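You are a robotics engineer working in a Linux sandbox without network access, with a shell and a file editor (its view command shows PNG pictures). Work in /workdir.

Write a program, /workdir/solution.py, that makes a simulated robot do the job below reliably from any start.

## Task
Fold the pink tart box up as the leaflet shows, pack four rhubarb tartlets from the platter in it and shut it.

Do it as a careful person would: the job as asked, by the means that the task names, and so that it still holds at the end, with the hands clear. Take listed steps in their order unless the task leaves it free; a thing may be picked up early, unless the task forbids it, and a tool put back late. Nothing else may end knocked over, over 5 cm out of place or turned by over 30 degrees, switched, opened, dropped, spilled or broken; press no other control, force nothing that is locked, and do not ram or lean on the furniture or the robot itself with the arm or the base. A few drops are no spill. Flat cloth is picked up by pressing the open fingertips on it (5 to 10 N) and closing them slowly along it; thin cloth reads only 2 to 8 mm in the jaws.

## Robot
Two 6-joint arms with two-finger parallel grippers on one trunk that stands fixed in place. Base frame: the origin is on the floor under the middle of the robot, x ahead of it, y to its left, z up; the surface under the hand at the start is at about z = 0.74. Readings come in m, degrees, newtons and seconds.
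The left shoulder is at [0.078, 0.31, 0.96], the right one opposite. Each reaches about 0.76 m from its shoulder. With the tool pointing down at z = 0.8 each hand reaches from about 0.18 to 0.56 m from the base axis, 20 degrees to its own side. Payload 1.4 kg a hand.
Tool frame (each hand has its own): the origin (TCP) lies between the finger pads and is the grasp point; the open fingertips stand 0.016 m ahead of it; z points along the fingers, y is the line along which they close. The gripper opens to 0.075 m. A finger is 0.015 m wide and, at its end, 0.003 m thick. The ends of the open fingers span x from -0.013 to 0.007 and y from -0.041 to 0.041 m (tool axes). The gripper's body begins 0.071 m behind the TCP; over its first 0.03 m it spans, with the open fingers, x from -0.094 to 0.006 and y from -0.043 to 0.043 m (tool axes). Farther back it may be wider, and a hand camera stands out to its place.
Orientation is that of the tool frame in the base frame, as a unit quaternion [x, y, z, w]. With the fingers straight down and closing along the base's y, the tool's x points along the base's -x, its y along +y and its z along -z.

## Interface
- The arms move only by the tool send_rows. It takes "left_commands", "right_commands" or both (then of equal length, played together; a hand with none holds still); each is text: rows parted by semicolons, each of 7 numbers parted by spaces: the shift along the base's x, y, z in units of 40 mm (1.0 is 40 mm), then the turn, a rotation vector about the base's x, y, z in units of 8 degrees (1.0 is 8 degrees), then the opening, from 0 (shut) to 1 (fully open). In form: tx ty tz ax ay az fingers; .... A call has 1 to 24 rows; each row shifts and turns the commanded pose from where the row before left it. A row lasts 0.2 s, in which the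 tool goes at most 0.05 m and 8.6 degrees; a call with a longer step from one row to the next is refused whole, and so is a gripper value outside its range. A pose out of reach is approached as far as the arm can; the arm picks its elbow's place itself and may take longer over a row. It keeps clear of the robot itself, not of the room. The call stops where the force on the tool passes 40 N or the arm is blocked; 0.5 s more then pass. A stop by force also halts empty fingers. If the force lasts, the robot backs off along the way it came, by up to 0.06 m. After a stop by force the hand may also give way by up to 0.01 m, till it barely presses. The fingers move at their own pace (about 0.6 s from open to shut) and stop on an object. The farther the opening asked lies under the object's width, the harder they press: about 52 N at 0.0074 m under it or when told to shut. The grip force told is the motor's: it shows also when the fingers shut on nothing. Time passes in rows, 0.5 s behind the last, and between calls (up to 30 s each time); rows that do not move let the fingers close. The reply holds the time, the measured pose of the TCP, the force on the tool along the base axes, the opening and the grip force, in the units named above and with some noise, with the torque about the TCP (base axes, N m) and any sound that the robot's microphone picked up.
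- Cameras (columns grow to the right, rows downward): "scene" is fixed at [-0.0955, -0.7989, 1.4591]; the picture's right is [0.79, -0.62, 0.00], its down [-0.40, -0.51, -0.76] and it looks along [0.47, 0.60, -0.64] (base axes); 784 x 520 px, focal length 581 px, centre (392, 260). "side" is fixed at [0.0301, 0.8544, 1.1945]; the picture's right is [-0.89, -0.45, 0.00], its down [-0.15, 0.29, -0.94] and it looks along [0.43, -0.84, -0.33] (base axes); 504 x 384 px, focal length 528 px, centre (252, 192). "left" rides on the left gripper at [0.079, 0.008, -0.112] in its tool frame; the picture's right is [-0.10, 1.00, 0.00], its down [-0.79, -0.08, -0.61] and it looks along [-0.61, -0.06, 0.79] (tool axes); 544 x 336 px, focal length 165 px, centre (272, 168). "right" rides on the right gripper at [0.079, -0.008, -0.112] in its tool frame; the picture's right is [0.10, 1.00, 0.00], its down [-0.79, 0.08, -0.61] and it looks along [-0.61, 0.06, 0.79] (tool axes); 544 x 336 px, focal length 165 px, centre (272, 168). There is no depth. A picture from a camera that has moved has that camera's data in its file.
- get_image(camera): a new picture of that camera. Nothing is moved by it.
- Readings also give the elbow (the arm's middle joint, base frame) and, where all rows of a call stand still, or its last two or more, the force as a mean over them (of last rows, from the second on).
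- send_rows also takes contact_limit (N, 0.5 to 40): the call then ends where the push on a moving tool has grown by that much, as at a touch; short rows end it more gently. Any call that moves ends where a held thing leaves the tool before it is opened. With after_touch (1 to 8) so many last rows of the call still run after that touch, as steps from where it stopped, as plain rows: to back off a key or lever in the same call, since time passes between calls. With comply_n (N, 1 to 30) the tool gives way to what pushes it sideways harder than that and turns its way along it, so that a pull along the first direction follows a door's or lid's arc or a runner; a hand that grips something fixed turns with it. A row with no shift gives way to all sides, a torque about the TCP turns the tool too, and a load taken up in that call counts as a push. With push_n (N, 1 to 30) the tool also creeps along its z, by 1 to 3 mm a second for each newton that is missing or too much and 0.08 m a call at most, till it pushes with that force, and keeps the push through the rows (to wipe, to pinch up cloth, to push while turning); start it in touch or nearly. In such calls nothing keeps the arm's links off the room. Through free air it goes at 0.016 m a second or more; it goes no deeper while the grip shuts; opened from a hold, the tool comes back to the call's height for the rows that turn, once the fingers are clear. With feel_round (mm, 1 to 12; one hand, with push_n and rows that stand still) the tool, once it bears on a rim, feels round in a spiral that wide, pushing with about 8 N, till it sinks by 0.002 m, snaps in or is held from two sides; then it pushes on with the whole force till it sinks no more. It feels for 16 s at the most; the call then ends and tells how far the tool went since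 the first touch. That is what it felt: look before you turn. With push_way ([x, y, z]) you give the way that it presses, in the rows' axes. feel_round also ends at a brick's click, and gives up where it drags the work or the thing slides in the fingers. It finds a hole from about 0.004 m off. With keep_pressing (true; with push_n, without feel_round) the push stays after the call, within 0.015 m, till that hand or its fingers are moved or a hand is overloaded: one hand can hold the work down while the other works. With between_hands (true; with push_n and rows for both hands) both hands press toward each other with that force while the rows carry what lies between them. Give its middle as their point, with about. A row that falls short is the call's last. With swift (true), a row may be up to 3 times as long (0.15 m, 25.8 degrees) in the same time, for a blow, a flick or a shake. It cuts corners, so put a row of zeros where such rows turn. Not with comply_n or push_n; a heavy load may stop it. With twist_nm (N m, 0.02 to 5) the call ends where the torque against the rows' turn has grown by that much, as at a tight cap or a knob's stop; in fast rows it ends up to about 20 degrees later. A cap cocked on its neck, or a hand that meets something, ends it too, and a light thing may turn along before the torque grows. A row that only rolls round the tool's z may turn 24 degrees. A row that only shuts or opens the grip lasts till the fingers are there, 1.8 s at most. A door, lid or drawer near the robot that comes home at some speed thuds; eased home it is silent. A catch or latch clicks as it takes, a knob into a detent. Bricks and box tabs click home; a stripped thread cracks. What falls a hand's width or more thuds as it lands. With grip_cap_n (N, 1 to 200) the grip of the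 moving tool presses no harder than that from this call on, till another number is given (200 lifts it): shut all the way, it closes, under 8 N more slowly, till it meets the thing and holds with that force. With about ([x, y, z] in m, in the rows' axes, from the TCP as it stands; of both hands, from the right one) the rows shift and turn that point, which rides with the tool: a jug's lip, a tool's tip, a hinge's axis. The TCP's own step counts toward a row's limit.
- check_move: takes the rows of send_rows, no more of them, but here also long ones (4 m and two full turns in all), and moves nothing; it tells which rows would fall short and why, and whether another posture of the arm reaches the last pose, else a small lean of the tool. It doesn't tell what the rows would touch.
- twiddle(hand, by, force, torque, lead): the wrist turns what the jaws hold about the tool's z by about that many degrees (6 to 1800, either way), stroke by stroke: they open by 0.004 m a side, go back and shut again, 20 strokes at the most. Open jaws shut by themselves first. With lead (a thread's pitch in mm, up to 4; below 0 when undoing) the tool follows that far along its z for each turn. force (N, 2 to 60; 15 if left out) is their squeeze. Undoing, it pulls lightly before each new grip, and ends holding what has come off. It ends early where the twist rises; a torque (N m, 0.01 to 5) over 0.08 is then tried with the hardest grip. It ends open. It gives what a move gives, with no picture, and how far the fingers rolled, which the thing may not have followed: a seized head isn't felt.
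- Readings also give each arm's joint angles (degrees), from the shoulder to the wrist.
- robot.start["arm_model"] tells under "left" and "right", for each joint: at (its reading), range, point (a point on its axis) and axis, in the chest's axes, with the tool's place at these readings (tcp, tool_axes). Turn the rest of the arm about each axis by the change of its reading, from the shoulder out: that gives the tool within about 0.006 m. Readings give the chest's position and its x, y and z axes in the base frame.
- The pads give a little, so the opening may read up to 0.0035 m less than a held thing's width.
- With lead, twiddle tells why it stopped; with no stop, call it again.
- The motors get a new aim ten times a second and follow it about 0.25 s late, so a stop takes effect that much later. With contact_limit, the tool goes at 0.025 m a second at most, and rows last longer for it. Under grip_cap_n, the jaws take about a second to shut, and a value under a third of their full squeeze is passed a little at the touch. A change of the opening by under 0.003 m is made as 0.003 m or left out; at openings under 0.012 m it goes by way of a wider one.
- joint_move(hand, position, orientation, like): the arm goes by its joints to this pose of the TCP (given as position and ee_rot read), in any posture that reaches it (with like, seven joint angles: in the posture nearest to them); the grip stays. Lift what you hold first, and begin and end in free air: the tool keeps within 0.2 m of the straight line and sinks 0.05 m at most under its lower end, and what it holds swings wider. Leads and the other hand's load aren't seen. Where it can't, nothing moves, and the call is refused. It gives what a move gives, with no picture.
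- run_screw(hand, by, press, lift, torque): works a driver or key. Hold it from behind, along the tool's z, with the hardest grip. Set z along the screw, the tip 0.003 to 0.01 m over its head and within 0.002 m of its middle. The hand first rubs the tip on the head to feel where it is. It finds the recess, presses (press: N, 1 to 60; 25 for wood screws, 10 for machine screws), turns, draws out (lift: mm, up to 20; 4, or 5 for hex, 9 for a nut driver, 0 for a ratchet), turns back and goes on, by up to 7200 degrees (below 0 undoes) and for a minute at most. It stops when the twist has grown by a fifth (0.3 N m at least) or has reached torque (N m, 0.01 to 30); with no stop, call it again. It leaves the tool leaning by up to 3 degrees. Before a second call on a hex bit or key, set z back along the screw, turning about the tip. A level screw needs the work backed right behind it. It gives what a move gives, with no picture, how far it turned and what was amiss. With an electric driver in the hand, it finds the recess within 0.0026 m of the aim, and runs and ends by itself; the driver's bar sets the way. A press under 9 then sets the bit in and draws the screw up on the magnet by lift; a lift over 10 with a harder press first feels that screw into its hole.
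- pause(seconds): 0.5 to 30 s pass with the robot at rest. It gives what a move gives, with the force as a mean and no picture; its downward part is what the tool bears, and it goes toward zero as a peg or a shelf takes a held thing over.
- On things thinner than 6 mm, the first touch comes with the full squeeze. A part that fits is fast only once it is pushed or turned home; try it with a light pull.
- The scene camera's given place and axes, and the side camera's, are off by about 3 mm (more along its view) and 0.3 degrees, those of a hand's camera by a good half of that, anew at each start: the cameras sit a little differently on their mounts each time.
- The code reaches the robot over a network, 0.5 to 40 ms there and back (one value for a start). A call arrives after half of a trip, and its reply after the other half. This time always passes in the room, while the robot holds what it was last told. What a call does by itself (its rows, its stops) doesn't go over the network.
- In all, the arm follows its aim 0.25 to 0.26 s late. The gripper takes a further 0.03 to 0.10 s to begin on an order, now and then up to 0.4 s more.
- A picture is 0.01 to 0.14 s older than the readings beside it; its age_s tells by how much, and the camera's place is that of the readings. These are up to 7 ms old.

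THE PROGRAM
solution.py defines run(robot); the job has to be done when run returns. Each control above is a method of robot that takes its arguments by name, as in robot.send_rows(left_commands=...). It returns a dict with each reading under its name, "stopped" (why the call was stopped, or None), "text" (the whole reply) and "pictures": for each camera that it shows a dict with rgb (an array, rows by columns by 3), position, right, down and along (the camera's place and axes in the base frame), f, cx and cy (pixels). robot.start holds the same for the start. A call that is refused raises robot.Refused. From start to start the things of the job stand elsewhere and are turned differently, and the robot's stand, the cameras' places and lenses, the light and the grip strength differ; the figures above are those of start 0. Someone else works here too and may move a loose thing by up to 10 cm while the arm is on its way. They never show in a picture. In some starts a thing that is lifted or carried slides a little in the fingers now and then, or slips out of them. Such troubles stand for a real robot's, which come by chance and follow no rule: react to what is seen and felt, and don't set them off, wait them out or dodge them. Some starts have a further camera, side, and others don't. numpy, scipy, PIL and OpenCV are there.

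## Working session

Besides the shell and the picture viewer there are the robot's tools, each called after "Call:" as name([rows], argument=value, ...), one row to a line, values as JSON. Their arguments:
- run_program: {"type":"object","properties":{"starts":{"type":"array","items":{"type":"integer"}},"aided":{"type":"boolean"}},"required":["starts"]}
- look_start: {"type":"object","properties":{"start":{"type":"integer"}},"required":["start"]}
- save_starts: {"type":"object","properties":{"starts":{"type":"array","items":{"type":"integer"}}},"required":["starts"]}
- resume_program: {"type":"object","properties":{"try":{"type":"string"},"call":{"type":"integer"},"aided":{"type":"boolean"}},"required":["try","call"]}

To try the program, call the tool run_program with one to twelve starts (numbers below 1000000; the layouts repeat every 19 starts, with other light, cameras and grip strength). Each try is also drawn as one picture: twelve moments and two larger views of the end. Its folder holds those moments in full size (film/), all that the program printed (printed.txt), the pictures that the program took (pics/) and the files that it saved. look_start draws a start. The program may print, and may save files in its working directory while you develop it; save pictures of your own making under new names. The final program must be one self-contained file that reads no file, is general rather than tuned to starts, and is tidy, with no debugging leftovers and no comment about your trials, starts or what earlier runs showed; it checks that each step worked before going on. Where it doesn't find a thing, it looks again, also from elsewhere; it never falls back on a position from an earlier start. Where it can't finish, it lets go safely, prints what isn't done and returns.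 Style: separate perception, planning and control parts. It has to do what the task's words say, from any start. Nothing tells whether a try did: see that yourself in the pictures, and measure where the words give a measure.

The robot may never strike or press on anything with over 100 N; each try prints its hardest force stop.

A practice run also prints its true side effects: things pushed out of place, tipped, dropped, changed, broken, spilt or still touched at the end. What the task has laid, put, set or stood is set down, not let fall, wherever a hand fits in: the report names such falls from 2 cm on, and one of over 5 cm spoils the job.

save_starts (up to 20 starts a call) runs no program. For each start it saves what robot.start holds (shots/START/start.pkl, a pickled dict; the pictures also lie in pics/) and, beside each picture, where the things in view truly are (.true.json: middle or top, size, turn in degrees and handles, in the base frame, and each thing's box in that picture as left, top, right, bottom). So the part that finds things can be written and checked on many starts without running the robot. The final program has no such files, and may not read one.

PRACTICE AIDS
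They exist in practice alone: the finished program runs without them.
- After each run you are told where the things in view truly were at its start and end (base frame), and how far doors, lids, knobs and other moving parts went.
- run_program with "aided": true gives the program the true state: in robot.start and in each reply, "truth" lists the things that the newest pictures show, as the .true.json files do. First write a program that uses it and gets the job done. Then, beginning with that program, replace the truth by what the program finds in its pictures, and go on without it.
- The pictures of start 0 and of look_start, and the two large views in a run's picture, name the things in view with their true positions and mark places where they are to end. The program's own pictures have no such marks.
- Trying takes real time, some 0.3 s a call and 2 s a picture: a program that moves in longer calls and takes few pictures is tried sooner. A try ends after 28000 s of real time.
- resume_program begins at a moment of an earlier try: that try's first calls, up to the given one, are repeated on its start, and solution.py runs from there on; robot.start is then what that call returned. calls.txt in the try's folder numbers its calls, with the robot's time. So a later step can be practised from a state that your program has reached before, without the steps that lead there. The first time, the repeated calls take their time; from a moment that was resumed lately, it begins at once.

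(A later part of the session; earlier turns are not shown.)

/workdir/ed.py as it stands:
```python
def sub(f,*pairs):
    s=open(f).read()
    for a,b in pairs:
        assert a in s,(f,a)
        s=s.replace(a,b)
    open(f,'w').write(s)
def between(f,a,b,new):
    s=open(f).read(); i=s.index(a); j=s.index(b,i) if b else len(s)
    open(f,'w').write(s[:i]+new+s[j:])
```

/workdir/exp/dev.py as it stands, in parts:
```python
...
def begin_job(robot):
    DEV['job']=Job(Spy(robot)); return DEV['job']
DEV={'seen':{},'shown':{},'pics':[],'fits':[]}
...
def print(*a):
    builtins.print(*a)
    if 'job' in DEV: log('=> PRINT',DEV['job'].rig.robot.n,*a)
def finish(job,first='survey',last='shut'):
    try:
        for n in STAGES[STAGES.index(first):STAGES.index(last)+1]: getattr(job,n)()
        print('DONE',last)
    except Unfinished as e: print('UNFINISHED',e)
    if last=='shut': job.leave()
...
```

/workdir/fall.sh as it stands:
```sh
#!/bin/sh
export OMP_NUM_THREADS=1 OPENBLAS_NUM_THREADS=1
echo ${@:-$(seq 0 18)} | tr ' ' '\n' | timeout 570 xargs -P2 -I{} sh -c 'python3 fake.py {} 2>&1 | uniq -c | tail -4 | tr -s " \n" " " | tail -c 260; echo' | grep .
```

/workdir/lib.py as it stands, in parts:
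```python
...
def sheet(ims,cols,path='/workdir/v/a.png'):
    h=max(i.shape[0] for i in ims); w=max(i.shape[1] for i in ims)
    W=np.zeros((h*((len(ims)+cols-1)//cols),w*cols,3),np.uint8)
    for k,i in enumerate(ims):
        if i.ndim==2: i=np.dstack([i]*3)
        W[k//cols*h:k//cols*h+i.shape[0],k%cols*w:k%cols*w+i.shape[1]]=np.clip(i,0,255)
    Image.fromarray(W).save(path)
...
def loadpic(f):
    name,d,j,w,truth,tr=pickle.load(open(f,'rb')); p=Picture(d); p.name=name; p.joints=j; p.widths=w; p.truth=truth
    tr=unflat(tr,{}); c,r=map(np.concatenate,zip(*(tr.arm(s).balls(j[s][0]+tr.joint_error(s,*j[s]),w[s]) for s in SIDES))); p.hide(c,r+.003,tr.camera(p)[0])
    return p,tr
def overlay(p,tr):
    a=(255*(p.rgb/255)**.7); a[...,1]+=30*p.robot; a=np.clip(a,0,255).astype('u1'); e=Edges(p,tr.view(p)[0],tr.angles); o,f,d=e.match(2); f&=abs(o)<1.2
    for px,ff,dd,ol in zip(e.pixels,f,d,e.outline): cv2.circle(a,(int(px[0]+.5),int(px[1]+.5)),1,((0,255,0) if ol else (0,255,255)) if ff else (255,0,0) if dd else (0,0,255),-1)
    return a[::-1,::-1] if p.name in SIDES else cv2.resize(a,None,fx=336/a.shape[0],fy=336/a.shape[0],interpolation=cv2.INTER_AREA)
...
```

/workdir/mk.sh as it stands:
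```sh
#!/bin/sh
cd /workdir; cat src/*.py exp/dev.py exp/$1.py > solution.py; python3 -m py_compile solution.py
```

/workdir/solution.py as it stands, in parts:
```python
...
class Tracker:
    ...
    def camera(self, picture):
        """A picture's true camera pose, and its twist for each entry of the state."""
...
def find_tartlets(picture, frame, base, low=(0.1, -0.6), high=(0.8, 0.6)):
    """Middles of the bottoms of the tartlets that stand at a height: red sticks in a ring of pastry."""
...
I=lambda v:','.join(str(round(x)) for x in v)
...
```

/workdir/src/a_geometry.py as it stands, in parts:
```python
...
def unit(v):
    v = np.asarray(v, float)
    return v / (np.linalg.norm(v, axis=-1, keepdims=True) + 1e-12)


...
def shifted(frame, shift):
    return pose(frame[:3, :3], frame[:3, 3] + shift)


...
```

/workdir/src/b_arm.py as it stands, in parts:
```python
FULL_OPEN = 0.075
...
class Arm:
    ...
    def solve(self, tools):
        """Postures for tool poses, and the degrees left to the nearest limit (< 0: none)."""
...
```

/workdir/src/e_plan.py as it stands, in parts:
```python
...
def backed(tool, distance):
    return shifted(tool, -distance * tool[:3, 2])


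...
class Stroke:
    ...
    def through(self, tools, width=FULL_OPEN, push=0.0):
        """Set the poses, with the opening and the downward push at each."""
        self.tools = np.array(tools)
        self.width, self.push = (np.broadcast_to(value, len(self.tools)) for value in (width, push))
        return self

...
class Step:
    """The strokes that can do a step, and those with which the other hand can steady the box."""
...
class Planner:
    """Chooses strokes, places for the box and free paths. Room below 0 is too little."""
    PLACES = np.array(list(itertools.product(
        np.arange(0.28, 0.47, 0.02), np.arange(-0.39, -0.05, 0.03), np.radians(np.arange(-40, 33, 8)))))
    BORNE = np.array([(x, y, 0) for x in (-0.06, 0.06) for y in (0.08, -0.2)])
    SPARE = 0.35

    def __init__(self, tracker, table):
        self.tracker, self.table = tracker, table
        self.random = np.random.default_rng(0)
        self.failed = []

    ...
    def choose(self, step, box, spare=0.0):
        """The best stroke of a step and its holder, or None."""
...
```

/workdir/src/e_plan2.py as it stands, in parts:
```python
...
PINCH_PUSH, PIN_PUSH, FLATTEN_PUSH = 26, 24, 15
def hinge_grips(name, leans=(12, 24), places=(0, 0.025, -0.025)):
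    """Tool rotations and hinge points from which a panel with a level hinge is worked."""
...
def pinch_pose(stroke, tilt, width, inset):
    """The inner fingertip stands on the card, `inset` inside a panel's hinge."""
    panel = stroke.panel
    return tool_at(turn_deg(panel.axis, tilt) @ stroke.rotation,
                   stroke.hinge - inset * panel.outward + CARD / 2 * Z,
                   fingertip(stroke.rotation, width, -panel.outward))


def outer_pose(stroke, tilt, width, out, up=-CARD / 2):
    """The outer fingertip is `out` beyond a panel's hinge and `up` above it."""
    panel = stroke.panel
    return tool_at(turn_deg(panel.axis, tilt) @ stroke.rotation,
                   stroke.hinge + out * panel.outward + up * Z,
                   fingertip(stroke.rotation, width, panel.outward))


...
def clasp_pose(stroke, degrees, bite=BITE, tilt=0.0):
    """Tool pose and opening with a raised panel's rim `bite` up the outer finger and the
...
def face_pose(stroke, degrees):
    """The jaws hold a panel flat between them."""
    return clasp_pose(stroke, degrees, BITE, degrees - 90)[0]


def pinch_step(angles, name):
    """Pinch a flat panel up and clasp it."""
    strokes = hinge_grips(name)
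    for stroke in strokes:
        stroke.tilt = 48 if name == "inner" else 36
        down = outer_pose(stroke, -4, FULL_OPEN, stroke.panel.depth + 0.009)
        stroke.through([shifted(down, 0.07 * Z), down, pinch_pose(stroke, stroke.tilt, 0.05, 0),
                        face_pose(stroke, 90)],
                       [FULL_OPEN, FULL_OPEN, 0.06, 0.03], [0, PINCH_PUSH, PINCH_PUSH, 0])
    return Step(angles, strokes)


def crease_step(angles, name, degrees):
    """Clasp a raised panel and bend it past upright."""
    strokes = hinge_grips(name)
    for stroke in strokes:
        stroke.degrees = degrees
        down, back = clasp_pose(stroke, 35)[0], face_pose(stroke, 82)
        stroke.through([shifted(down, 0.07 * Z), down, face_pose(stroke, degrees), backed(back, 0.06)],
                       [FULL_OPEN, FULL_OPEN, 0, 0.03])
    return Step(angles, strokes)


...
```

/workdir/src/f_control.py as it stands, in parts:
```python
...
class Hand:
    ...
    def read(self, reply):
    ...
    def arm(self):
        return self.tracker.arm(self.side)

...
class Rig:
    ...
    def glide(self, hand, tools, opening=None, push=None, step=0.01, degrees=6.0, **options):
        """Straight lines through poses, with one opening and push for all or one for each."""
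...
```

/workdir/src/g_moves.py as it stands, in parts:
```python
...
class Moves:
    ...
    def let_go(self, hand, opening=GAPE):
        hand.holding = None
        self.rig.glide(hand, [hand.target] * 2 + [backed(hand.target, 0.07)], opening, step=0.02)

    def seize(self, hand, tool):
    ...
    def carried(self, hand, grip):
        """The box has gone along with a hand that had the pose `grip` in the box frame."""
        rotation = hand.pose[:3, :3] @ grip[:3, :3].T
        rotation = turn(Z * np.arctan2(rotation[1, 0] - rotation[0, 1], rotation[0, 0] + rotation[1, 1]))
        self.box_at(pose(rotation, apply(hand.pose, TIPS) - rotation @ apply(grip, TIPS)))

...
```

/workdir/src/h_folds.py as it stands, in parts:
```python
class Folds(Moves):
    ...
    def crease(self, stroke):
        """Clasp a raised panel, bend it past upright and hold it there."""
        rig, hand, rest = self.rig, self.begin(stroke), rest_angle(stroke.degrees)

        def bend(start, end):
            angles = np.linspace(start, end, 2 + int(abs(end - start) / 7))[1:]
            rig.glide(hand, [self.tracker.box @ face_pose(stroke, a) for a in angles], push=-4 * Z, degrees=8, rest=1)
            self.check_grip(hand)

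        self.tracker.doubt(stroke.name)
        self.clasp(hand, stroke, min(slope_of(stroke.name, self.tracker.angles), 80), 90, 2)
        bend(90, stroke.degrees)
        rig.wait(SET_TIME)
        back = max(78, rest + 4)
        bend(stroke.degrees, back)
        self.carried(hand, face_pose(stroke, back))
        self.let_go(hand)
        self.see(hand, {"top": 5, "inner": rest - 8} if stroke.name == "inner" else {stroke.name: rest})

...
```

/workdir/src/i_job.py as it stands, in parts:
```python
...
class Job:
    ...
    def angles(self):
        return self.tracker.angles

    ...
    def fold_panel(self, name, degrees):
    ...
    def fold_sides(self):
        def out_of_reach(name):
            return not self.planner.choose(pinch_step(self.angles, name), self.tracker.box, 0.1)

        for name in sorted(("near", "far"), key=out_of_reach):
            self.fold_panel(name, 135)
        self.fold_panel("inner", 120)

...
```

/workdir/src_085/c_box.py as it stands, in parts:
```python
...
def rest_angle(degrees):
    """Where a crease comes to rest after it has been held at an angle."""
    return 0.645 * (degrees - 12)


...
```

```bash
cd /workdir && python3 - <<'E'
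exec(open('ed.py').read())
between('src/e_plan2.py','def pinch_step','def crease_step','''def pinch_step(angles, name):
    """Pinch a flat panel up and clasp it. Less tilt has to do while no wall stands to slide the box by."""
    strokes, fixed = [], max(angles["near"], angles["far"]) < 20
    for less in (0, 7, 13) if fixed else (0,):
        for stroke in hinge_grips(name):
            stroke.tilt, stroke.cost = (48 if name == "inner" else 36) - less, stroke.cost + less / 10
            down = outer_pose(stroke, -4, FULL_OPEN, stroke.panel.depth + 0.009)
            strokes.append(stroke.through(
                [shifted(down, 0.07 * Z), down, pinch_pose(stroke, stroke.tilt, 0.05, 0), face_pose(stroke, 90)],
                [FULL_OPEN, FULL_OPEN, 0.06, 0.03], [0, PINCH_PUSH, PINCH_PUSH, 0]))
    return Step(angles, strokes)


''')
between('src/i_job.py','        def out_of_reach','            self.fold_panel(name, 135)','''        def trouble(name):
            choice = self.planner.choose(pinch_step(self.angles, name), self.tracker.box, 0.1)
            return choice[0].cost if choice else np.inf

        for name in sorted(("near", "far"), key=trouble):
''')
sub('src/e_plan.py',("np.arange(-0.39, -0.05, 0.03), np.radians(np.arange(-40, 33, 8))","np.arange(-0.36, -0.03, 0.02), np.radians(np.arange(-42, 31, 6))"))
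sub('src/g_moves.py',('''        hand.holding = None
        self.rig.glide(hand, [hand.target] * 2 + [backed(hand.target, 0.07)], opening, step=0.02)
''','''        """Open the jaws and draw the fingers back, toward the shoulder where the reach ends."""
        hand.holding, here = None, hand.target
        inward = unit((hand.model.points[0] - here[:3, 3]) * (1, 1, 0))
        ends = np.array([shifted(backed(here, 0.07), shift * inward) for shift in np.arange(0, 0.05, 0.005)])
        self.rig.glide(hand, [here, here, ends[np.minimum(hand.arm.solve(ends)[1], 0).argmax()]], opening, step=0.02)
'''))
E
./mk.sh e40; time ./fall.sh 0 5 6 7 12 17 18 19
```

```text
 1 DONE shut 1 S 0 cpu 32 sim 751 moves 6 
 1 DONE shut 1 S 5 cpu 42 sim 728 moves 7 
 1 DONE shut 1 S 6 cpu 35 sim 738 moves 6 
 5 folding the far wing panel: the right hand does not reach 1 UNFINISHED folding the far wing panel 1 S 7 cpu 46 sim 557 moves 6 
 1 DONE shut 1 S 12 cpu 24 sim 731 moves 6 
 1 DONE shut 1 S 17 cpu 22 sim 705 moves 4 
 1 DONE shut 1 S 18 cpu 41 sim 715 moves 4 
 1 DONE shut 1 S 19 cpu 32 sim 753 moves 6 
real	2m23.137s
user	4m7.483s
sys	0m23.274s
```

```bash
cd /workdir && grep -m1 -B4 PRINT /tmp/fk/7/trace.txt | cut -c1-90; python3 - <<'E'
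exec(open('ed.py').read())
sub('src/e_plan2.py',('''                [shifted(down, 0.07 * Z), down, pinch_pose(stroke, stroke.tilt, 0.05, 0), face_pose(stroke, 90)],
                [FULL_OPEN, FULL_OPEN, 0.06, 0.03], [0, PINCH_PUSH, PINCH_PUSH, 0]))''','''                [shifted(down, 0.07 * Z), down, outer_pose(stroke, 0, 0.04, stroke.panel.depth),
                 pinch_pose(stroke, stroke.tilt, 0.05, 0), face_pose(stroke, 90)],
                [FULL_OPEN, FULL_OPEN, 0.04, 0.06, 0.03], [0, PINCH_PUSH, PINCH_PUSH, PINCH_PUSH, 0]))'''))
E
./mk.sh e40; ./fall.sh 7 4
```

```text
197 clasp r 101,-215,5 d0,0,0 w75.0 F0,0,0 g0 b 
198 clasp r 82,-215,28 d0,0,0 w3.0 F0,0,0 g0 b 
199 bend r 79,-218,20 d0,0,0 w3.0 F0,0,0 g0 b 
=> 199 crease far wing r0.3 b
=> PRINT 199 folding the far wing panel: the right hand does not reach
 5 folding the far wing panel: the right hand does not reach 1 UNFINISHED folding the far wing panel 1 S 7 cpu 44 sim 557 moves 6 
 1 DONE shut 1 S 4 cpu 62 sim 757 moves 9 
```

```bash
cd /workdir && python3 - <<'E'
exec(open('ed.py').read())
between('src/e_plan2.py','        stroke.degrees = degrees\n        down, back','    return Step(angles, strokes)','''        stroke.degrees, stroke.back = degrees, max(82, rest_angle(degrees) + 4)
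        down, back = clasp_pose(stroke, 35)[0], face_pose(stroke, stroke.back)
        stroke.through([shifted(down, 0.07 * Z), down, face_pose(stroke, degrees), back, backed(back, 0.06)],
                       [FULL_OPEN, FULL_OPEN, 0, 0.03, 0.03])
''')
sub('src/h_folds.py',('''        back = max(78, rest + 4)
        bend(stroke.degrees, back)
        self.carried(hand, face_pose(stroke, back))''','''        bend(stroke.degrees, stroke.back)
        self.carried(hand, face_pose(stroke, stroke.back))'''))
E
./mk.sh e40; ./fall.sh 7 9
cat > exp/e41.py <<'E'
def run(robot):
    DEV['fix']=8
    job=begin_job(robot); finish(job,last='fold_sides'); print(len(job.table.platter),job.table.edge)
E
./mk.sh e41
```

```text
 1 DONE shut 1 S 7 cpu 50 sim 739 moves 7 
 1 DONE shut 1 S 9 cpu 56 sim 731 moves 6 
```

Call:
run_program(starts=[7,5,12], aided=true)

```text
start 7: the program ran to its end; ended at 99 s after 66 calls; force stops 0; side effects: none; picture: runs/086_start7/film.png
truly, at the start (base frame, m): pink tart box middle [0.492, -0.125, 0.741], turned -160.0 degrees; rhubarb tartlet middle [0.46, 0.275, 0.76], turned -1.0 degrees; pink tart box inside top [0.492, -0.127, 0.743], turned -160.0 degrees; rhubarb tartlet middle [0.529, 0.22, 0.76], turned -38.0 degrees; rhubarb tartlet middle [0.471, 0.147, 0.76], turned 36.0 degrees; rhubarb tartlet middle [0.402, 0.201, 0.76], turned 73.0 degrees; pink tart box right front ear middle [0.347, -0.053, 0.741], turned to -0.0 degrees (shut 90.0, open 0.0); pink tart box right side middle [0.387, -0.163, 0.741], turned to 0.0 degrees (shut 90.0, open 0.0); pink tart box front wall middle [0.452, -0.015, 0.741], turned to -0.0 degrees (shut 90.0, open 0.0); platter middle [0.466, 0.211, 0.744], turned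 142.0 degrees; pink tart box wall top middle [0.442, 0.011, 0.741], turned to -0.0 degrees (shut 90.0, open 0.0); pink tart box inner wall middle [0.433, 0.038, 0.741], turned to -0.0 degrees (shut 90.0, open 0.0); pink tart box right back ear middle [0.427, -0.272, 0.741], turned to 0.0 degrees (shut 90.0, open 0.0); pink tart box back wall middle [0.532, -0.235, 0.741], turned to -0.0 degrees (shut 90.0, open 0.0); pink tart box left front ear middle [0.557, 0.023, 0.741], turned to -0.0 degrees (shut 90.0, open 0.0); pink tart box left side middle [0.597, -0.087, 0.741], turned to 0.0 degrees (shut 90.0, open 0.0)
truly, at the end (base frame, m): pink tart box middle [0.508, -0.122, 0.742], turned -161.0 degrees; rhubarb tartlet middle [0.46, 0.275, 0.76], turned -1.0 degrees; pink tart box inside top [0.508, -0.124, 0.743], turned -161.0 degrees; rhubarb tartlet middle [0.529, 0.22, 0.76], turned -38.0 degrees; rhubarb tartlet middle [0.471, 0.147, 0.76], turned 36.0 degrees; rhubarb tartlet middle [0.402, 0.201, 0.76], turned 73.0 degrees; pink tart box front wall middle [0.469, -0.012, 0.742], turned to 0.1 degrees (shut 90.0, open 0.0); pink tart box right side middle [0.403, -0.158, 0.749], turned to 18.4 degrees (shut 90.0, open 0.0); pink tart box right front ear middle [0.365, -0.047, 0.75], turned to 0.3 degrees (shut 90.0, open 0.0); pink tart box wall top middle [0.46, 0.015, 0.742], turned to -0.0 degrees (shut 90.0, open 0.0); pink tart box inner wall middle [0.451, 0.041, 0.742], turned to -0.0 degrees (shut 90.0, open 0.0); pink tart box left side middle [0.613, -0.086, 0.742], turned to 0.0 degrees (shut 90.0, open 0.0); pink tart box left front ear middle [0.574, 0.025, 0.742], turned to 0.1 degrees (shut 90.0, open 0.0); pink tart box back wall middle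 [0.546, -0.233, 0.741], turned to -0.0 degrees (shut 90.0, open 0.0); pink tart box right back ear middle [0.441, -0.268, 0.749], turned to -0.0 degrees (shut 90.0, open 0.0); pink tart box left back ear middle [0.651, -0.196, 0.742], turned to 0.0 degrees (shut 90.0, open 0.0)
truly, parts that move: pink tart box right front ear turns from 90 (shut) to 0 (open) degrees: -0 at the start, -0 to 0.4 on the way, 0.3 at the end; pink tart box right side turns from 90 (shut) to 0 (open) degrees: 0 at the start, 0 to 54.2 on the way, 18.4 at the end; pink tart box front wall turns from 90 (shut) to 0 (open) degrees: -0 at the start, -0 to 0.1 on the way, 0.1 at the end; pink tart box wall top turns from 90 (shut) to 0 (open) degrees: -0 at the start, -0.1 to -0 on the way, -0 at the end; pink tart box inner wall turns from 90 (shut) to 0 (open) degrees: -0 at the start, -0 to -0 on the way, -0 at the end; pink tart box right back ear turns from 90 (shut) to 0 (open) degrees: 0 at the start, 0 to 0 on the way, -0 at the end; pink tart box back wall turns from 90 (shut) to 0 (open) degrees: -0 at the start, -0 to -0 on the way, -0 at the end; pink tart box left front ear turns from 90 (shut) to 0 (open) degrees: -0 at the start, -0 to 0.1 on the way, 0.1 at the end
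folding the near panel: no hand can slide the box
folding the near panel: no hand can slide the box
folding the near panel: no hand can slide the box
folding the near panel: no hand can slide the box
folding the near panel: no hand can slide the box
UNFINISHED folding the near panel
4 0.23600000000000013

start 5: the program ran to its end; ended at 226 s after 126 calls; force stops 0; side effects: none; picture: runs/086_start5/film.png
truly, at the start (base frame, m): pink tart box middle [0.291, -0.227, 0.741], turned 149.0 degrees; rhubarb tartlet middle [0.31, 0.145, 0.76], turned -41.0 degrees; pink tart box inside top [0.291, -0.229, 0.743], turned 149.0 degrees; rhubarb tartlet middle [0.232, 0.104, 0.76], turned -78.0 degrees; rhubarb tartlet middle [0.354, 0.062, 0.76], turned -115.0 degrees; rhubarb tartlet middle [0.276, 0.021, 0.76], turned -152.0 degrees; platter middle [0.293, 0.083, 0.744], turned 28.0 degrees; pink tart box front wall middle [0.352, -0.127, 0.741], turned to -0.0 degrees (shut 90.0, open 0.0); pink tart box wall top middle [0.367, -0.103, 0.741], turned to -0.0 degrees (shut 90.0, open 0.0); pink tart box left front ear middle [0.448, -0.185, 0.741], turned to -0.0 degrees (shut 90.0, open 0.0); pink tart box left side middle [0.387, -0.285, 0.741], turned to -0.0 degrees (shut 90.0, open 0.0); pink tart box inner wall middle [0.382, -0.079, 0.741], turned to -0.0 degrees (shut 90.0, open 0.0); pink tart box right front ear middle [0.257, -0.069, 0.741], turned to 0.0 degrees (shut 90.0, open 0.0); pink tart box right side middle [0.196, -0.169, 0.741], turned to 0.0 degrees (shut 90.0, open 0.0); pink tart box back wall middle [0.231, -0.327, 0.741], turned to -0.0 degrees (shut 90.0, open 0.0); pink tart box left back ear middle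 [0.326, -0.384, 0.741], turned to 0.0 degrees (shut 90.0, open 0.0)
truly, at the end (base frame, m): pink tart box middle [0.376, -0.264, 0.742], turned 152.0 degrees; rhubarb tartlet middle [0.306, 0.156, 0.76], turned -47.0 degrees; pink tart box inside top [0.375, -0.265, 0.743], turned 152.0 degrees; rhubarb tartlet middle [0.225, 0.122, 0.76], turned -83.0 degrees; rhubarb tartlet middle [0.342, 0.069, 0.76], turned -120.0 degrees; rhubarb tartlet middle [0.261, 0.035, 0.76], turned -157.0 degrees; pink tart box inner wall middle [0.452, -0.124, 0.764], turned to 62.4 degrees (shut 90.0, open 0.0); pink tart box wall top middle [0.445, -0.136, 0.742], turned to 1.0 degrees (shut 90.0, open 0.0); pink tart box front wall middle [0.431, -0.161, 0.742], turned to 0.5 degrees (shut 90.0, open 0.0); pink tart box left front ear middle [0.514, -0.205, 0.765], turned to -0.4 degrees (shut 90.0, open 0.0); pink tart box right front ear middle [0.351, -0.116, 0.766], turned to -0.5 degrees (shut 90.0, open 0.0); pink tart box left side middle [0.458, -0.308, 0.766], turned to 73.7 degrees (shut 90.0, open 0.0); pink tart box right side middle [0.295, -0.22, 0.766], turned to 76.9 degrees (shut 90.0, open 0.0); box leaflet middle [0.654, -0.223, 0.873], turned -97.0 degrees; platter middle [0.283, 0.097, 0.744], turned 22.0 degrees; pink tart box back wall middle [0.32, -0.366, 0.741], turned to -0.0 degrees (shut 90.0, open 0.0)
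truly, parts that move: pink tart box front wall turns from 90 (shut) to 0 (open) degrees: -0 at the start, -0.1 to 2.1 on the way, 0.5 at the end; pink tart box wall top turns from 90 (shut) to 0 (open) degrees: -0 at the start, -1.8 to 10.4 on the way, 1 at the end; pink tart box left front ear turns from 90 (shut) to 0 (open) degrees: -0 at the start, -0.5 to -0 on the way, -0.4 at the end; pink tart box left side turns from 90 (shut) to 0 (open) degrees: -0 at the start, -0 to 130.6 on the way, 73.7 at the end; pink tart box inner wall turns from 90 (shut) to 0 (open) degrees: -0 at the start, -0 to 110.2 on the way, 62.4 at the end; pink tart box right front ear turns from 90 (shut) to 0 (open) degrees: 0 at the start, -0.5 to 0.3 on the way, -0.5 at the end; pink tart box right side turns from 90 (shut) to 0 (open) degrees: 0 at the start, 0 to 134.6 on the way, 76.9 at the end; pink tart box back wall turns from 90 (shut) to 0 (open) degrees: -0 at the start, -1.7 to 0.1 on the way, -0 at the end
folding the near panel: the jaws are empty
DONE fold_sides
2 0.14400000000000004

start 12: the program ran to its end; ended at 260 s after 145 calls; force stops 1, the hardest at 40 N; side effects: none; picture: runs/086_start12/film.png
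truly, at the start (base frame, m): pink tart box middle [0.481, -0.307, 0.741], turned 173.0 degrees; rhubarb tartlet middle [0.453, 0.078, 0.76], turned -16.0 degrees; pink tart box inside top [0.481, -0.308, 0.743], turned 173.0 degrees; rhubarb tartlet middle [0.342, 0.013, 0.76], turned 95.0 degrees; rhubarb tartlet middle [0.368, 0.103, 0.76], turned 21.0 degrees; rhubarb tartlet middle [0.426, -0.012, 0.76], turned 58.0 degrees; pink tart box right side middle [0.37, -0.293, 0.741], turned to 0.0 degrees (shut 90.0, open 0.0); pink tart box right front ear middle [0.384, -0.177, 0.741], turned to -0.0 degrees (shut 90.0, open 0.0); pink tart box front wall middle [0.495, -0.191, 0.741], turned to -0.0 degrees (shut 90.0, open 0.0); pink tart box right back ear middle [0.356, -0.409, 0.741], turned to 0.0 degrees (shut 90.0, open 0.0); pink tart box wall top middle [0.498, -0.163, 0.741], turned to -0.0 degrees (shut 90.0, open 0.0); pink tart box inner wall middle [0.502, -0.135, 0.741], turned to 0.0 degrees (shut 90.0, open 0.0); pink tart box back wall middle [0.467, -0.423, 0.741], turned to -0.0 degrees (shut 90.0, open 0.0); pink tart box left side middle [0.592, -0.32, 0.741], turned to 0.0 degrees (shut 90.0, open 0.0); pink tart box left front ear middle [0.606, -0.204, 0.741], turned to -0.0 degrees (shut 90.0, open 0.0); platter middle [0.397, 0.046, 0.744], turned 164.0 degrees
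truly, at the end (base frame, m): pink tart box middle [0.31, -0.352, 0.742], turned 167.0 degrees; rhubarb tartlet middle [0.453, 0.078, 0.76], turned -16.0 degrees; pink tart box inside top [0.31, -0.354, 0.743], turned 167.0 degrees; rhubarb tartlet middle [0.342, 0.013, 0.76], turned 95.0 degrees; rhubarb tartlet middle [0.368, 0.103, 0.76], turned 21.0 degrees; rhubarb tartlet middle [0.426, -0.012, 0.76], turned 58.0 degrees; pink tart box inner wall middle [0.345, -0.196, 0.766], turned to 45.8 degrees (shut 90.0, open 0.0); pink tart box wall top middle [0.341, -0.21, 0.743], turned to 15.0 degrees (shut 90.0, open 0.0); pink tart box front wall middle [0.335, -0.238, 0.742], turned to 1.1 degrees (shut 90.0, open 0.0); pink tart box right front ear middle [0.244, -0.217, 0.765], turned to -0.9 degrees (shut 90.0, open 0.0); pink tart box left front ear middle [0.426, -0.258, 0.766], turned to 0.3 degrees (shut 90.0, open 0.0); pink tart box right side middle [0.219, -0.332, 0.766], turned to 74.3 degrees (shut 90.0, open 0.0); pink tart box left side middle [0.401, -0.372, 0.766], turned to 74.0 degrees (shut 90.0, open 0.0); platter middle [0.397, 0.046, 0.744], turned 164.0 degrees; pink tart box back wall middle [0.285, -0.466, 0.742], turned to -0.0 degrees (shut 90.0, open 0.0); pink tart box right back ear middle [0.194, -0.445, 0.766], turned to -0.0 degrees (shut 90.0, open 0.0)
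truly, parts that move: pink tart box right side turns from 90 (shut) to 0 (open) degrees: 0 at the start, 0 to 131.9 on the way, 74.3 at the end; pink tart box right front ear turns from 90 (shut) to 0 (open) degrees: -0 at the start, -0.9 to -0 on the way, -0.9 at the end; pink tart box front wall turns from 90 (shut) to 0 (open) degrees: -0 at the start, -1.5 to 2.1 on the way, 1.1 at the end; pink tart box right back ear turns from 90 (shut) to 0 (open) degrees: 0 at the start, 0 to 0 on the way, -0 at the end; pink tart box wall top turns from 90 (shut) to 0 (open) degrees: -0 at the start, -0 to 33 on the way, 15 at the end; pink tart box inner wall turns from 90 (shut) to 0 (open) degrees: 0 at the start, -1.2 to 82.6 on the way, 45.8 at the end; pink tart box back wall turns from 90 (shut) to 0 (open) degrees: -0 at the start, -1.8 to 1.9 on the way, -0 at the end; pink tart box left side turns from 90 (shut) to 0 (open) degrees: 0 at the start, 0 to 130.1 on the way, 74 at the end
folding the far panel: the jaws are empty
folding the far panel: the squeeze was stopped
DONE fold_sides
4 0.24000000000000013
```

```bash
cd /workdir; for s in 7 5 12; do echo "#### $s"; grep -v ' travel \| let_go ' runs/086_start$s/trace.txt | cut -c1-130 | sed -n '1,200p' | awk -v s=$s 's!=7 || NR<26'; done | head -230
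```

```text
#### 7
=> CK survey 19 35
== 19 raise_panel near l1.0 491,-120,20
21 LOOK le 93 e3,-6,0  
22 press l -110,21,11 d-3,1,1 w74.9 F-2,1,2 g0 b0,-7,0 
26 press l -108,22,8 d0,0,0 w74.9 F-3,3,0 g0 b0,-7,0 
27 press l -108,20,6 d0,0,7 w74.9 F-3,4,2 g0 b0,-7,0 
28 press l -110,26,-1 d-2,5,-8 w74.9 F0,-3,22 g0 b0,-7,0 
29 raise_pan l -112,27,-2 d-4,7,-9 w53.8 F-4,-4,23 g14 b-2,-6,0 
30 raise_pan l -105,22,9 d3,2,-6 w52.5 F-8,0,25 g8 b-1,-6,0 N=26 
31 raise_pan l -113,18,21 d2,-2,2 w63.4 F-2,3,6 g0 b-1,-6,0 N=7 
32 clasp l -114,20,4 d-3,4,0 w74.9 F-1,-1,11 g0 b2,-8,0 
33 clasp l -104,18,41 d-1,2,-1 w4.7 F-1,-1,2 g52 b11,-8,0 N=54 
34 raise_pan l -116,18,21 d5,1,2 w19.8 F1,-1,2 g0 b20,-10,0 N=18 
35 raise_pan l -108,23,64 d1,3,-9 w74.9 F0,1,-1 g0 b20,-10,0 
38 LOOK lescsi 96 e3,-5,0  
=> 38 raise_panel near l1.0 b1,-6,0 N=18
== 38 move_box 505,-117,19
=> 38 move_box b1,-6,0
=> PRINT 38 folding the near panel: no hand can slide the box
39 withdraw l -128,27,64 d0,0,-1 w74.9 F-1,2,0 g0 b1,-6,0 
46 LOOK leriscsi 96 e3,-6,0  
== 46 move_box 505,-116,19
=> 46 move_box b1,-6,0
=> PRINT 46 folding the near panel: no hand can slide the box
51 LOOK leriscsi 96 e4,-6,0  
#### 5
=> CK survey 19 34
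== 19 raise_panel far r0.0 291,-229,-31
21 LOOK ri 89 e0,3,0  
22 press r 105,-2,8 d-3,-2,0 w75.0 F0,0,1 g0 b-1,3,0 
23 press r 107,0,6 d0,0,0 w75.0 F-1,0,1 g0 b-1,3,0 
24 press r 108,-1,3 d0,-1,6 w75.0 F-4,0,5 g0 b-1,3,0 
25 press r 103,-1,0 d-5,0,-3 w74.5 F5,-2,22 g0 b-1,3,0 
26 raise_pan r 104,1,1 d-3,2,-2 w54.3 F2,-2,22 g16 b-1,3,0 
27 raise_pan r 94,-3,11 d-6,-3,-6 w52.1 F5,-4,26 g4 b-1,3,0 F=42 
28 raise_pan r 105,1,23 d-2,1,2 w63.8 F-1,0,5 g0 b-1,3,0 F=15 
29 clasp r 117,3,5 d6,3,4 w74.5 F-1,0,9 g0 b3,2,-1 
30 clasp r 90,2,42 d-12,2,3 w2.2 F3,1,5 g51 b-2,1,0 F=85 
31 raise_pan r 116,5,18 d-5,5,2 w20.2 F-3,2,3 g0 b-6,-3,0 F=30 
32 raise_pan r 109,1,68 d1,1,-3 w75.0 F0,0,-1 g0 b-6,-3,0 
35 LOOK riscsi 85 e1,3,0  
=> 35 raise_panel far r0.0 b0,3,0 F=31
== 35 crease far r0.1 269,-221,-31
37 LOOK ri 84 e1,3,1  
38 clasp r 107,24,4 d-2,-1,2 w75.0 F1,0,8 g0 b-1,3,1 
39 clasp r 85,23,25 d-2,-2,-4 w2.5 F2,0,0 g16 b-2,1,1 tilt5 F=83 bk=-2 N=2 
40 bend r 62,20,9 d-6,-5,-10 w2.5 F1,-1,2 g16 b-20,-1,-1 F=130 
42 bend r 88,25,18 d-2,0,-8 w2.5 F-2,0,0 g16 b2,5,0 tilt3 F=80 
46 LOOK riscsi 83 e2,3,0  
=> 46 crease far r0.1 b0,4,0 F=75
== 46 move_box 269,-221,-31
48 LOOK ri 78 e1,5,0  
49 seize r 89,-1,26 d-1,-1,-1 w31.6 F0,0,1 g0 b-2,5,0 
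50 seize r 87,-1,25 d-4,-1,-1 w2.2 F0,0,6 g51 b-5,4,0 F=81 
51 move_box r 172,58,25 d-7,-3,0 w2.2 F-4,0,2 g51 b80,62,2 
53 LOOK ri 92 e1,6,0  
=> 53 move_box b-2,6,0
== 53 raise_panel near r0.0 370,-218,-30
55 LOOK ri 91 e1,3,1  
56 press r -109,-1,8 d-1,-1,0 w75.0 F0,0,1 g0 b-1,3,1 
56 press r -109,-1,8 d0,0,0 w75.0 F0,0,1 g0 b-1,3,1 
57 press r -108,1,3 d0,1,6 w74.8 F1,1,10 g0 b-1,3,1 
58 press r -107,1,2 d0,0,-1 w74.8 F0,0,22 g0 b-1,3,1 
59 raise_pan r -109,0,2 d-1,-1,-1 w52.1 F-5,2,23 g6 b0,4,1 
60 raise_pan r -99,1,14 d4,1,-3 w49.0 F-7,2,26 g0 b0,4,1 N=5 
61 raise_pan r -108,2,22 d2,2,2 w62.7 F4,-1,7 g0 b0,4,1 
62 clasp r -116,-2,3 d-4,-2,2 w74.5 F-2,1,9 g0 b3,4,0 
63 clasp r -101,-1,35 d1,-1,-4 w0.0 F0,1,-1 g35 b14,3,1 
=> 63 raise_panel near r0.0 b14,3,1 N=4
=> PRINT 63 folding the near panel: the jaws are empty
64 withdraw r -103,0,34 d-2,1,-1 w0.0 F-1,-1,2 g35 b14,3,1 
70 LOOK leriscsi 95 e2,2,0  
== 70 raise_panel near r0.1 384,-222,-29
72 LOOK ri 85 e2,3,0  
73 press r -109,-5,9 d-1,0,0 w74.8 F0,0,1 g0 b0,4,0 
73 press r -109,-5,9 d0,0,0 w74.8 F0,0,1 g0 b0,4,0 
74 press r -108,-6,3 d-1,0,5 w74.8 F-2,0,8 g0 b0,4,0 
75 press r -109,-5,2 d0,1,-1 w74.8 F-1,-3,22 g0 b0,4,0 
76 raise_pan r -111,-5,2 d-3,1,-1 w54.6 F-5,2,22 g15 b-4,4,0 
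77 raise_pan r -102,-4,15 d4,1,-3 w52.1 F-8,2,26 g3 b-4,4,0 N=44 
78 raise_pan r -110,-5,23 d3,1,1 w62.7 F4,0,5 g0 b-4,4,0 N=17 
79 clasp r -115,-9,4 d-4,-1,1 w74.5 F0,1,7 g0 b0,3,0 
80 clasp r -92,-7,40 d10,0,0 w3.4 F0,0,0 g18 b3,4,0 N=80 
81 raise_pan r -120,-7,19 d1,0,1 w20.2 F1,0,4 g0 b12,4,-1 N=21 
82 raise_pan r -110,-5,72 d-1,1,0 w75.0 F0,-1,-2 g0 b13,3,-1 N=29 
85 LOOK riscsi 93 e1,2,0  
=> 85 raise_panel near r0.1 b0,2,0 N=29
== 85 crease near r0.1 404,-232,-29
87 LOOK ri 87 e1,1,0  
88 clasp r -112,4,6 d-3,-6,3 w74.8 F-2,0,12 g0 b0,1,0 
89 clasp r -90,7,28 d-3,-3,-4 w2.2 F-3,0,2 g51 b-3,4,0 N=88 
90 bend r -68,9,18 d-1,-1,-2 w2.2 F-3,0,5 g51 b2,6,1 N=134 
92 bend r -91,8,26 d-2,-2,-2 w2.2 F3,0,0 g51 b-1,5,0 N=84 
96 LOOK riscsi 92 e2,1,0  
=> 96 crease near r0.1 b1,2,0 N=77
== 96 raise_panel inner r0.1 400,-227,-29
98 LOOK ri 87 e2,2,0  
99 press r -24,167,12 d1,0,4 w75.0 F1,-1,1 g0 b1,3,0 
103 press r -27,165,5 d0,0,0 w75.0 F-3,-1,1 g0 b1,3,0 
104 press r -27,165,3 d-2,-2,6 w74.8 F-3,-2,5 g0 b1,3,0 
105 press r -28,163,-1 d-1,-3,-4 w74.8 F-1,-1,22 g0 b1,3,0 
106 raise_pan r -25,165,-2 d1,0,-5 w53.8 F4,4,23 g4 b1,1,0 
107 raise_pan r -32,150,10 d-7,-5,-12 w51.0 F4,6,23 g0 b1,1,0 in=13 
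108 raise_pan r -28,162,28 d-3,1,2 w65.8 F-1,0,3 g0 b1,1,0 
109 clasp r -24,173,4 d1,3,2 w74.5 F-3,-2,7 g0 b0,-5,1 
110 clasp r -24,145,42 d1,-16,2 w2.2 F4,1,5 g51 b-2,-7,0 in=74 top=10 
111 raise_pan r -20,171,14 d5,-8,-3 w20.4 F-4,-2,2 g1 b-2,-12,0 in=22 top=-2 
112 raise_pan r -27,166,67 d-2,-2,-4 w75.0 F0,0,-2 g0 b-2,-12,0 in=26 
115 LOOK riscsi 90 e1,0,0  
=> 115 raise_panel inner r0.1 b1,1,0 in=26
== 115 crease inner r0.0 383,-256,-29
117 LOOK ri 82 e0,1,0  
118 clasp r 0,166,3 d0,-2,1 w74.8 F-1,0,10 g0 b0,1,0 top=1 
119 clasp r -1,144,29 d-1,1,-4 w2.2 F4,2,0 g51 b0,-1,0 in=77 top=10 fr=2 
120 bend r -1,128,23 d-1,-2,-2 w2.2 F3,0,2 g51 b-2,-5,0 in=110 fr=-0 
122 bend r 0,141,25 d0,-7,-4 w2.2 F-3,-1,5 g51 b-1,-9,0 in=80 top=1 
126 LOOK riscsi 92 e2,1,1 in62-5 top1+4 
=> 126 crease inner r0.0 b1,1,1 in=62
=> CK fold_sides 126 226
=> PRINT 126 DONE fold_sides
=> PRINT 126 2 0.14400000000000004
#### 12
=> CK survey 20 34
== 20 raise_panel near r0.1 484,-300,-7
22 LOOK ri 90 e-3,-6,0  
23 press r -113,5,6 d-6,0,-3 w75.1 F0,0,1 g0 b-3,-6,0 
24 press r -107,6,7 d0,0,0 w75.1 F-1,1,0 g0 b-3,-6,0 
25 press r -106,5,4 d1,0,6 w74.8 F0,-2,10 g0 b-3,-6,0 
26 press r -106,3,2 d0,-2,-2 w74.8 F-1,1,23 g0 b-3,-6,0 
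27 raise_pan r -111,3,1 d-4,-2,-3 w54.0 F-5,1,23 g15 b-5,-6,0 
28 raise_pan r -101,4,15 d4,-1,-3 w51.6 F-8,2,26 g3 b-5,-6,0 N=42 
29 raise_pan r -108,4,23 d4,-1,2 w63.5 F3,0,4 g0 b-5,-6,0 N=16 
30 clasp r -122,9,5 d-10,2,2 w74.8 F-2,-2,12 g0 b-2,-5,0 
31 clasp r -90,10,41 d12,3,1 w2.2 F-1,-1,2 g51 b0,-5,0 N=85 
32 raise_pan r -120,10,20 d1,3,3 w20.5 F0,-1,3 g0 b11,-12,-3 N=20 
33 raise_pan r -108,9,73 d0,3,0 w75.1 F0,-1,-2 g0 b12,-12,-3 N=30 
36 LOOK riscsi 95 e-2,-8,0  
=> 36 raise_panel near r0.1 b-1,-8,0 N=30
== 36 move_box 509,-305,-10
39 LOOK ri 93 e-3,-8,0  
40 clasp r -111,-1,4 d-2,-1,3 w74.8 F-1,0,8 g0 b-2,-8,0 
41 clasp r -88,1,25 d-2,1,-4 w3.0 F-3,0,1 g9 b-1,-7,-1 tilt5 N=82 
42 move_box r -212,-17,23 d2,1,-1 w2.7 F3,0,-1 g11 b-125,-26,-1 tilt4 N=84 
44 LOOK ri 92 e-9,-11,0 N46-10 
   FIXED near
=> 44 move_box b-6,-13,0 N=46
== 44 crease near r0.1 406,-301,-13
47 LOOK ri 92 e-2,-7,0  
48 clasp r -113,35,10 d-4,0,-2 w75.1 F0,2,1 g0 b0,-7,0 
49 clasp r -87,38,25 d0,3,-3 w2.2 F-2,1,1 g51 b0,-5,0 tilt3 N=86 
50 bend r -60,35,10 d7,-1,-10 w2.2 F-3,1,2 g51 b20,-8,1 N=132 
52 bend r -100,30,22 d-10,-5,-6 w2.2 F2,-2,-1 g52 b-13,-14,0 tilt2 N=84 bk=-2 
56 LOOK riscsi 91 e-2,-7,0  
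=> 56 crease near r0.1 b0,-8,0 N=76
== 56 raise_panel far r0.0 387,-306,-14
58 LOOK ri 80 e-2,-7,0  
59 press r 107,1,10 d-1,1,2 w75.1 F0,0,1 g0 b0,-7,0 
60 press r 107,0,6 d0,0,0 w75.1 F0,0,1 g0 b0,-7,0 
61 press r 107,0,2 d-1,0,5 w74.8 F-6,1,4 g0 b0,-7,0 
62 press r 102,-1,-3 d-5,-1,-5 w74.8 F2,0,23 g0 b0,-7,0 
63 raise_pan r 101,-2,-3 d-5,-2,-5 w52.9 F4,0,22 g10 b-4,-8,0 
64 raise_pan r 87,-4,5 d-9,-4,-12 w49.4 F7,-2,21 g0 b-4,-8,0 F=14 
65 raise_pan r 102,-2,21 d-1,-2,1 w62.9 F-7,0,12 g0 b-4,-8,0 
66 clasp r 121,1,5 d10,1,3 w74.8 F-2,0,5 g0 b0,-9,1 
67 clasp r 100,2,26 d-2,2,-13 w0.0 F3,-1,-1 g39 b-19,-9,1 F=11 
=> 67 raise_panel far r0.0 b-19,-9,1 F=11
=> PRINT 67 folding the far panel: the jaws are empty
68 withdraw r 98,2,24 d-2,-1,-2 w0.0 F0,0,2 g39 b-19,-9,1 
74 LOOK leriscsi 92 e-3,-8,0  
== 74 raise_panel far r0.0 360,-301,-13
77 LOOK ri 90 e-4,-9,0  
78 press r 108,-2,9 d1,-2,1 w74.5 F0,0,2 g0 b-2,-9,0 
79 press r 107,-1,6 d0,0,0 w74.5 F0,0,1 g0 b-2,-9,0 
80 press r 106,-1,3 d-2,-1,6 w74.2 F-6,0,5 g0 b-2,-9,0 
81 press r 101,-2,-2 d-5,0,-4 w74.5 F-1,-1,22 g0 b-2,-9,0 
   ! 82 stopped row 5 (right hand): the force on the tool passed its limit at 40 N (the readings are from after the stop); the com
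82 raise_pan r 105,-1,1 d0,0,0 w58.1 F1,0,3 g2 b-1,-9,0 FAIL
=> 82 raise_panel far r0.0 b-1,-9,0
=> PRINT 82 folding the far panel: the squeeze was stopped
83 withdraw r 106,-1,2 d1,0,1 w51.0 F0,0,-1 g0 b-3,-8,0 F=13 
85 withdraw l -238,666,223 d0,0,0 w75.1 F1,0,0 g0 b-12,-9,0 
86 withdraw r 101,-1,61 d0,0,0 w59.1 F0,2,0 g0 b-12,-9,0 
92 LOOK leriscsi 92 e-4,-8,0  
== 92 raise_panel far r0.1 351,-299,-13
94 LOOK ri 91 e-4,-6,0  
95 press r 107,7,10 d0,1,1 w75.1 F0,0,0 g0 b-3,-7,0 
95 press r 107,7,10 d0,0,0 w75.1 F0,0,0 g0 b-3,-7,0 
96 press r 106,6,3 d-1,1,5 w74.8 F-2,1,5 g0 b-3,-7,0 
97 press r 101,4,-2 d-5,-2,-5 w74.8 F0,0,22 g0 b-3,-7,0 
98 raise_pan r 103,3,-2 d-3,-3,-5 w53.2 F6,-1,23 g12 b0,-8,0 
99 raise_pan r 91,2,7 d-6,-4,-12 w50.2 F8,0,20 g0 b0,-8,0 F=56 
100 raise_pan r 105,4,23 d1,-1,1 w62.9 F-2,0,6 g0 b0,-8,0 F=24 
101 clasp r 120,4,5 d9,-3,2 w74.5 F-1,-2,6 g0 b0,-9,1 
102 clasp r 89,4,32 d-13,-3,-8 w3.5 F3,0,0 g8 b-5,-8,0 F=82 
103 raise_pan r 120,6,19 d-1,-1,1 w19.7 F-2,1,1 g0 b-1,-8,1 F=32 
104 raise_pan r 108,4,69 d-1,-1,-3 w75.1 F0,-1,-2 g0 b-1,-8,1 
107 LOOK riscsi 92 e-4,-9,0  
=> 107 raise_panel far r0.1 b-2,-9,0 F=32
== 107 crease far r0.0 332,-297,-12
110 LOOK ri 91 e-3,-7,0  
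111 clasp r 106,0,3 d-3,0,1 w74.8 F1,1,6 g0 b-2,-8,0 
112 clasp r 84,-3,25 d-3,-3,-3 w3.0 F3,0,0 g10 b-6,-11,0 tilt6 F=81 
113 bend r 54,-2,5 d-14,-2,-14 w3.0 F-1,1,4 g10 b-29,-11,2 F=130 
115 bend r 85,1,18 d-4,1,-8 w2.7 F-2,1,1 g10 b-4,-4,0 tilt3 F=80 
119 LOOK riscsi 92 e-4,-8,0  
=> 119 crease far r0.0 b-2,-8,0 F=74
== 119 raise_panel inner r0.0 328,-297,-12
121 LOOK ri 84 e-4,-7,0  
122 press r 0,167,9 d-1,0,1 w75.1 F0,0,0 g0 b-3,-8,0 
122 press r 0,167,9 d0,0,0 w75.1 F0,0,0 g0 b-3,-8,0 
123 press r -1,167,3 d-1,0,6 w74.8 F1,0,6 g0 b-3,-8,0 
124 press r -3,164,0 d-2,-2,-2 w74.8 F0,1,24 g0 b-3,-8,0 
125 raise_pan r -1,165,0 d0,-2,-2 w54.0 F1,4,23 g4 b-3,-8,0 
126 raise_pan r -2,153,17 d-2,-2,-6 w51.0 F0,6,25 g0 b-3,-8,0 top=12 
127 raise_pan r 0,161,29 d0,0,3 w65.6 F2,-2,4 g0 b-3,-8,0 
128 clasp r 3,174,5 d3,5,3 w74.5 F0,0,9 g0 b-4,-8,0 
129 clasp r 3,148,45 d3,-12,5 w2.4 F2,0,7 g51 b-4,-14,-1 in=54 top=29 
130 raise_pan r 1,171,16 d1,-8,-1 w20.8 F-2,-1,2 g0 b-7,-31,0 in=13 top=6 
131 raise_pan r -1,167,68 d-1,-1,-3 w74.8 F0,0,-2 g0 b-7,-32,0 in=18 top=9 
134 LOOK riscsi 86 e-5,-10,0 in18+8 top9-9 
   FIXED inner
   FIXED top
=> 134 raise_panel inner r0.0 b-3,-11,0 in=18 top=9
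== 134 crease inner r0.0 318,-334,-13
136 LOOK ri 80 e-6,-9,0  
137 clasp r -3,166,3 d-3,-1,1 w74.8 F1,1,9 g0 b-4,-10,0 
138 clasp r -2,143,29 d-2,-1,-3 w3.5 F2,2,-1 g6 b-3,-15,-1 tilt2 in=55 top=27 fr=2 bk=2 
139 bend r -4,123,18 d-4,-6,-7 w3.5 F0,2,3 g6 b-4,-26,-1 in=81 top=33 bk=-0 
141 bend r -2,145,21 d-2,-2,-7 w2.2 F-2,-2,0 g51 b-1,-13,0 in=59 top=20 
```

```bash
cd /workdir && for s in 7 5 12; do ls -l --time-style=+%T runs/086_start$s/{solution.py,survey.ck,trace.txt,film.png} | awk '{printf "%s ",$6}'; echo; done; ls -l --time-style=+%T solution.py; cat > t36.py <<'E'
exec(open('lib.py').read())
ims=[]
for f in sorted(glob.glob('runs/086_start5/p0*.pk'))[:10]:
    p,tr=loadpic(f); a=overlay(p,tr); ims.append(cv2.resize(np.ascontiguousarray(a),None,fx=.7,fy=.7,interpolation=cv2.INTER_AREA))
    print(f[-14:],[I(t[:2]*1e3) for t in find_tartlets(p,tr.camera(p)[0],.748)])
sheet(ims,4)
E
python3 t36.py
```

```text
00:00:00 17:09:43 17:10:12 17:11:27 
00:00:00 17:09:43 17:10:12 17:13:56 
00:00:00 17:09:42 17:10:11 17:14:13 
-rw-r--r-- 1 agent agent 125475 17:09:09 solution.py
/p0003_left.pk ['304,150', '348,67']
p0004_right.pk []
p0005_scene.pk ['306,133', '271,9', '351,51']
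/p0006_side.pk ['315,147', '237,106']
p0008_right.pk []
p0011_right.pk ['357,63']
/p0014_left.pk []
/p0016_left.pk []
/p0018_left.pk ['306,145', '349,63']
p0019_right.pk []
```

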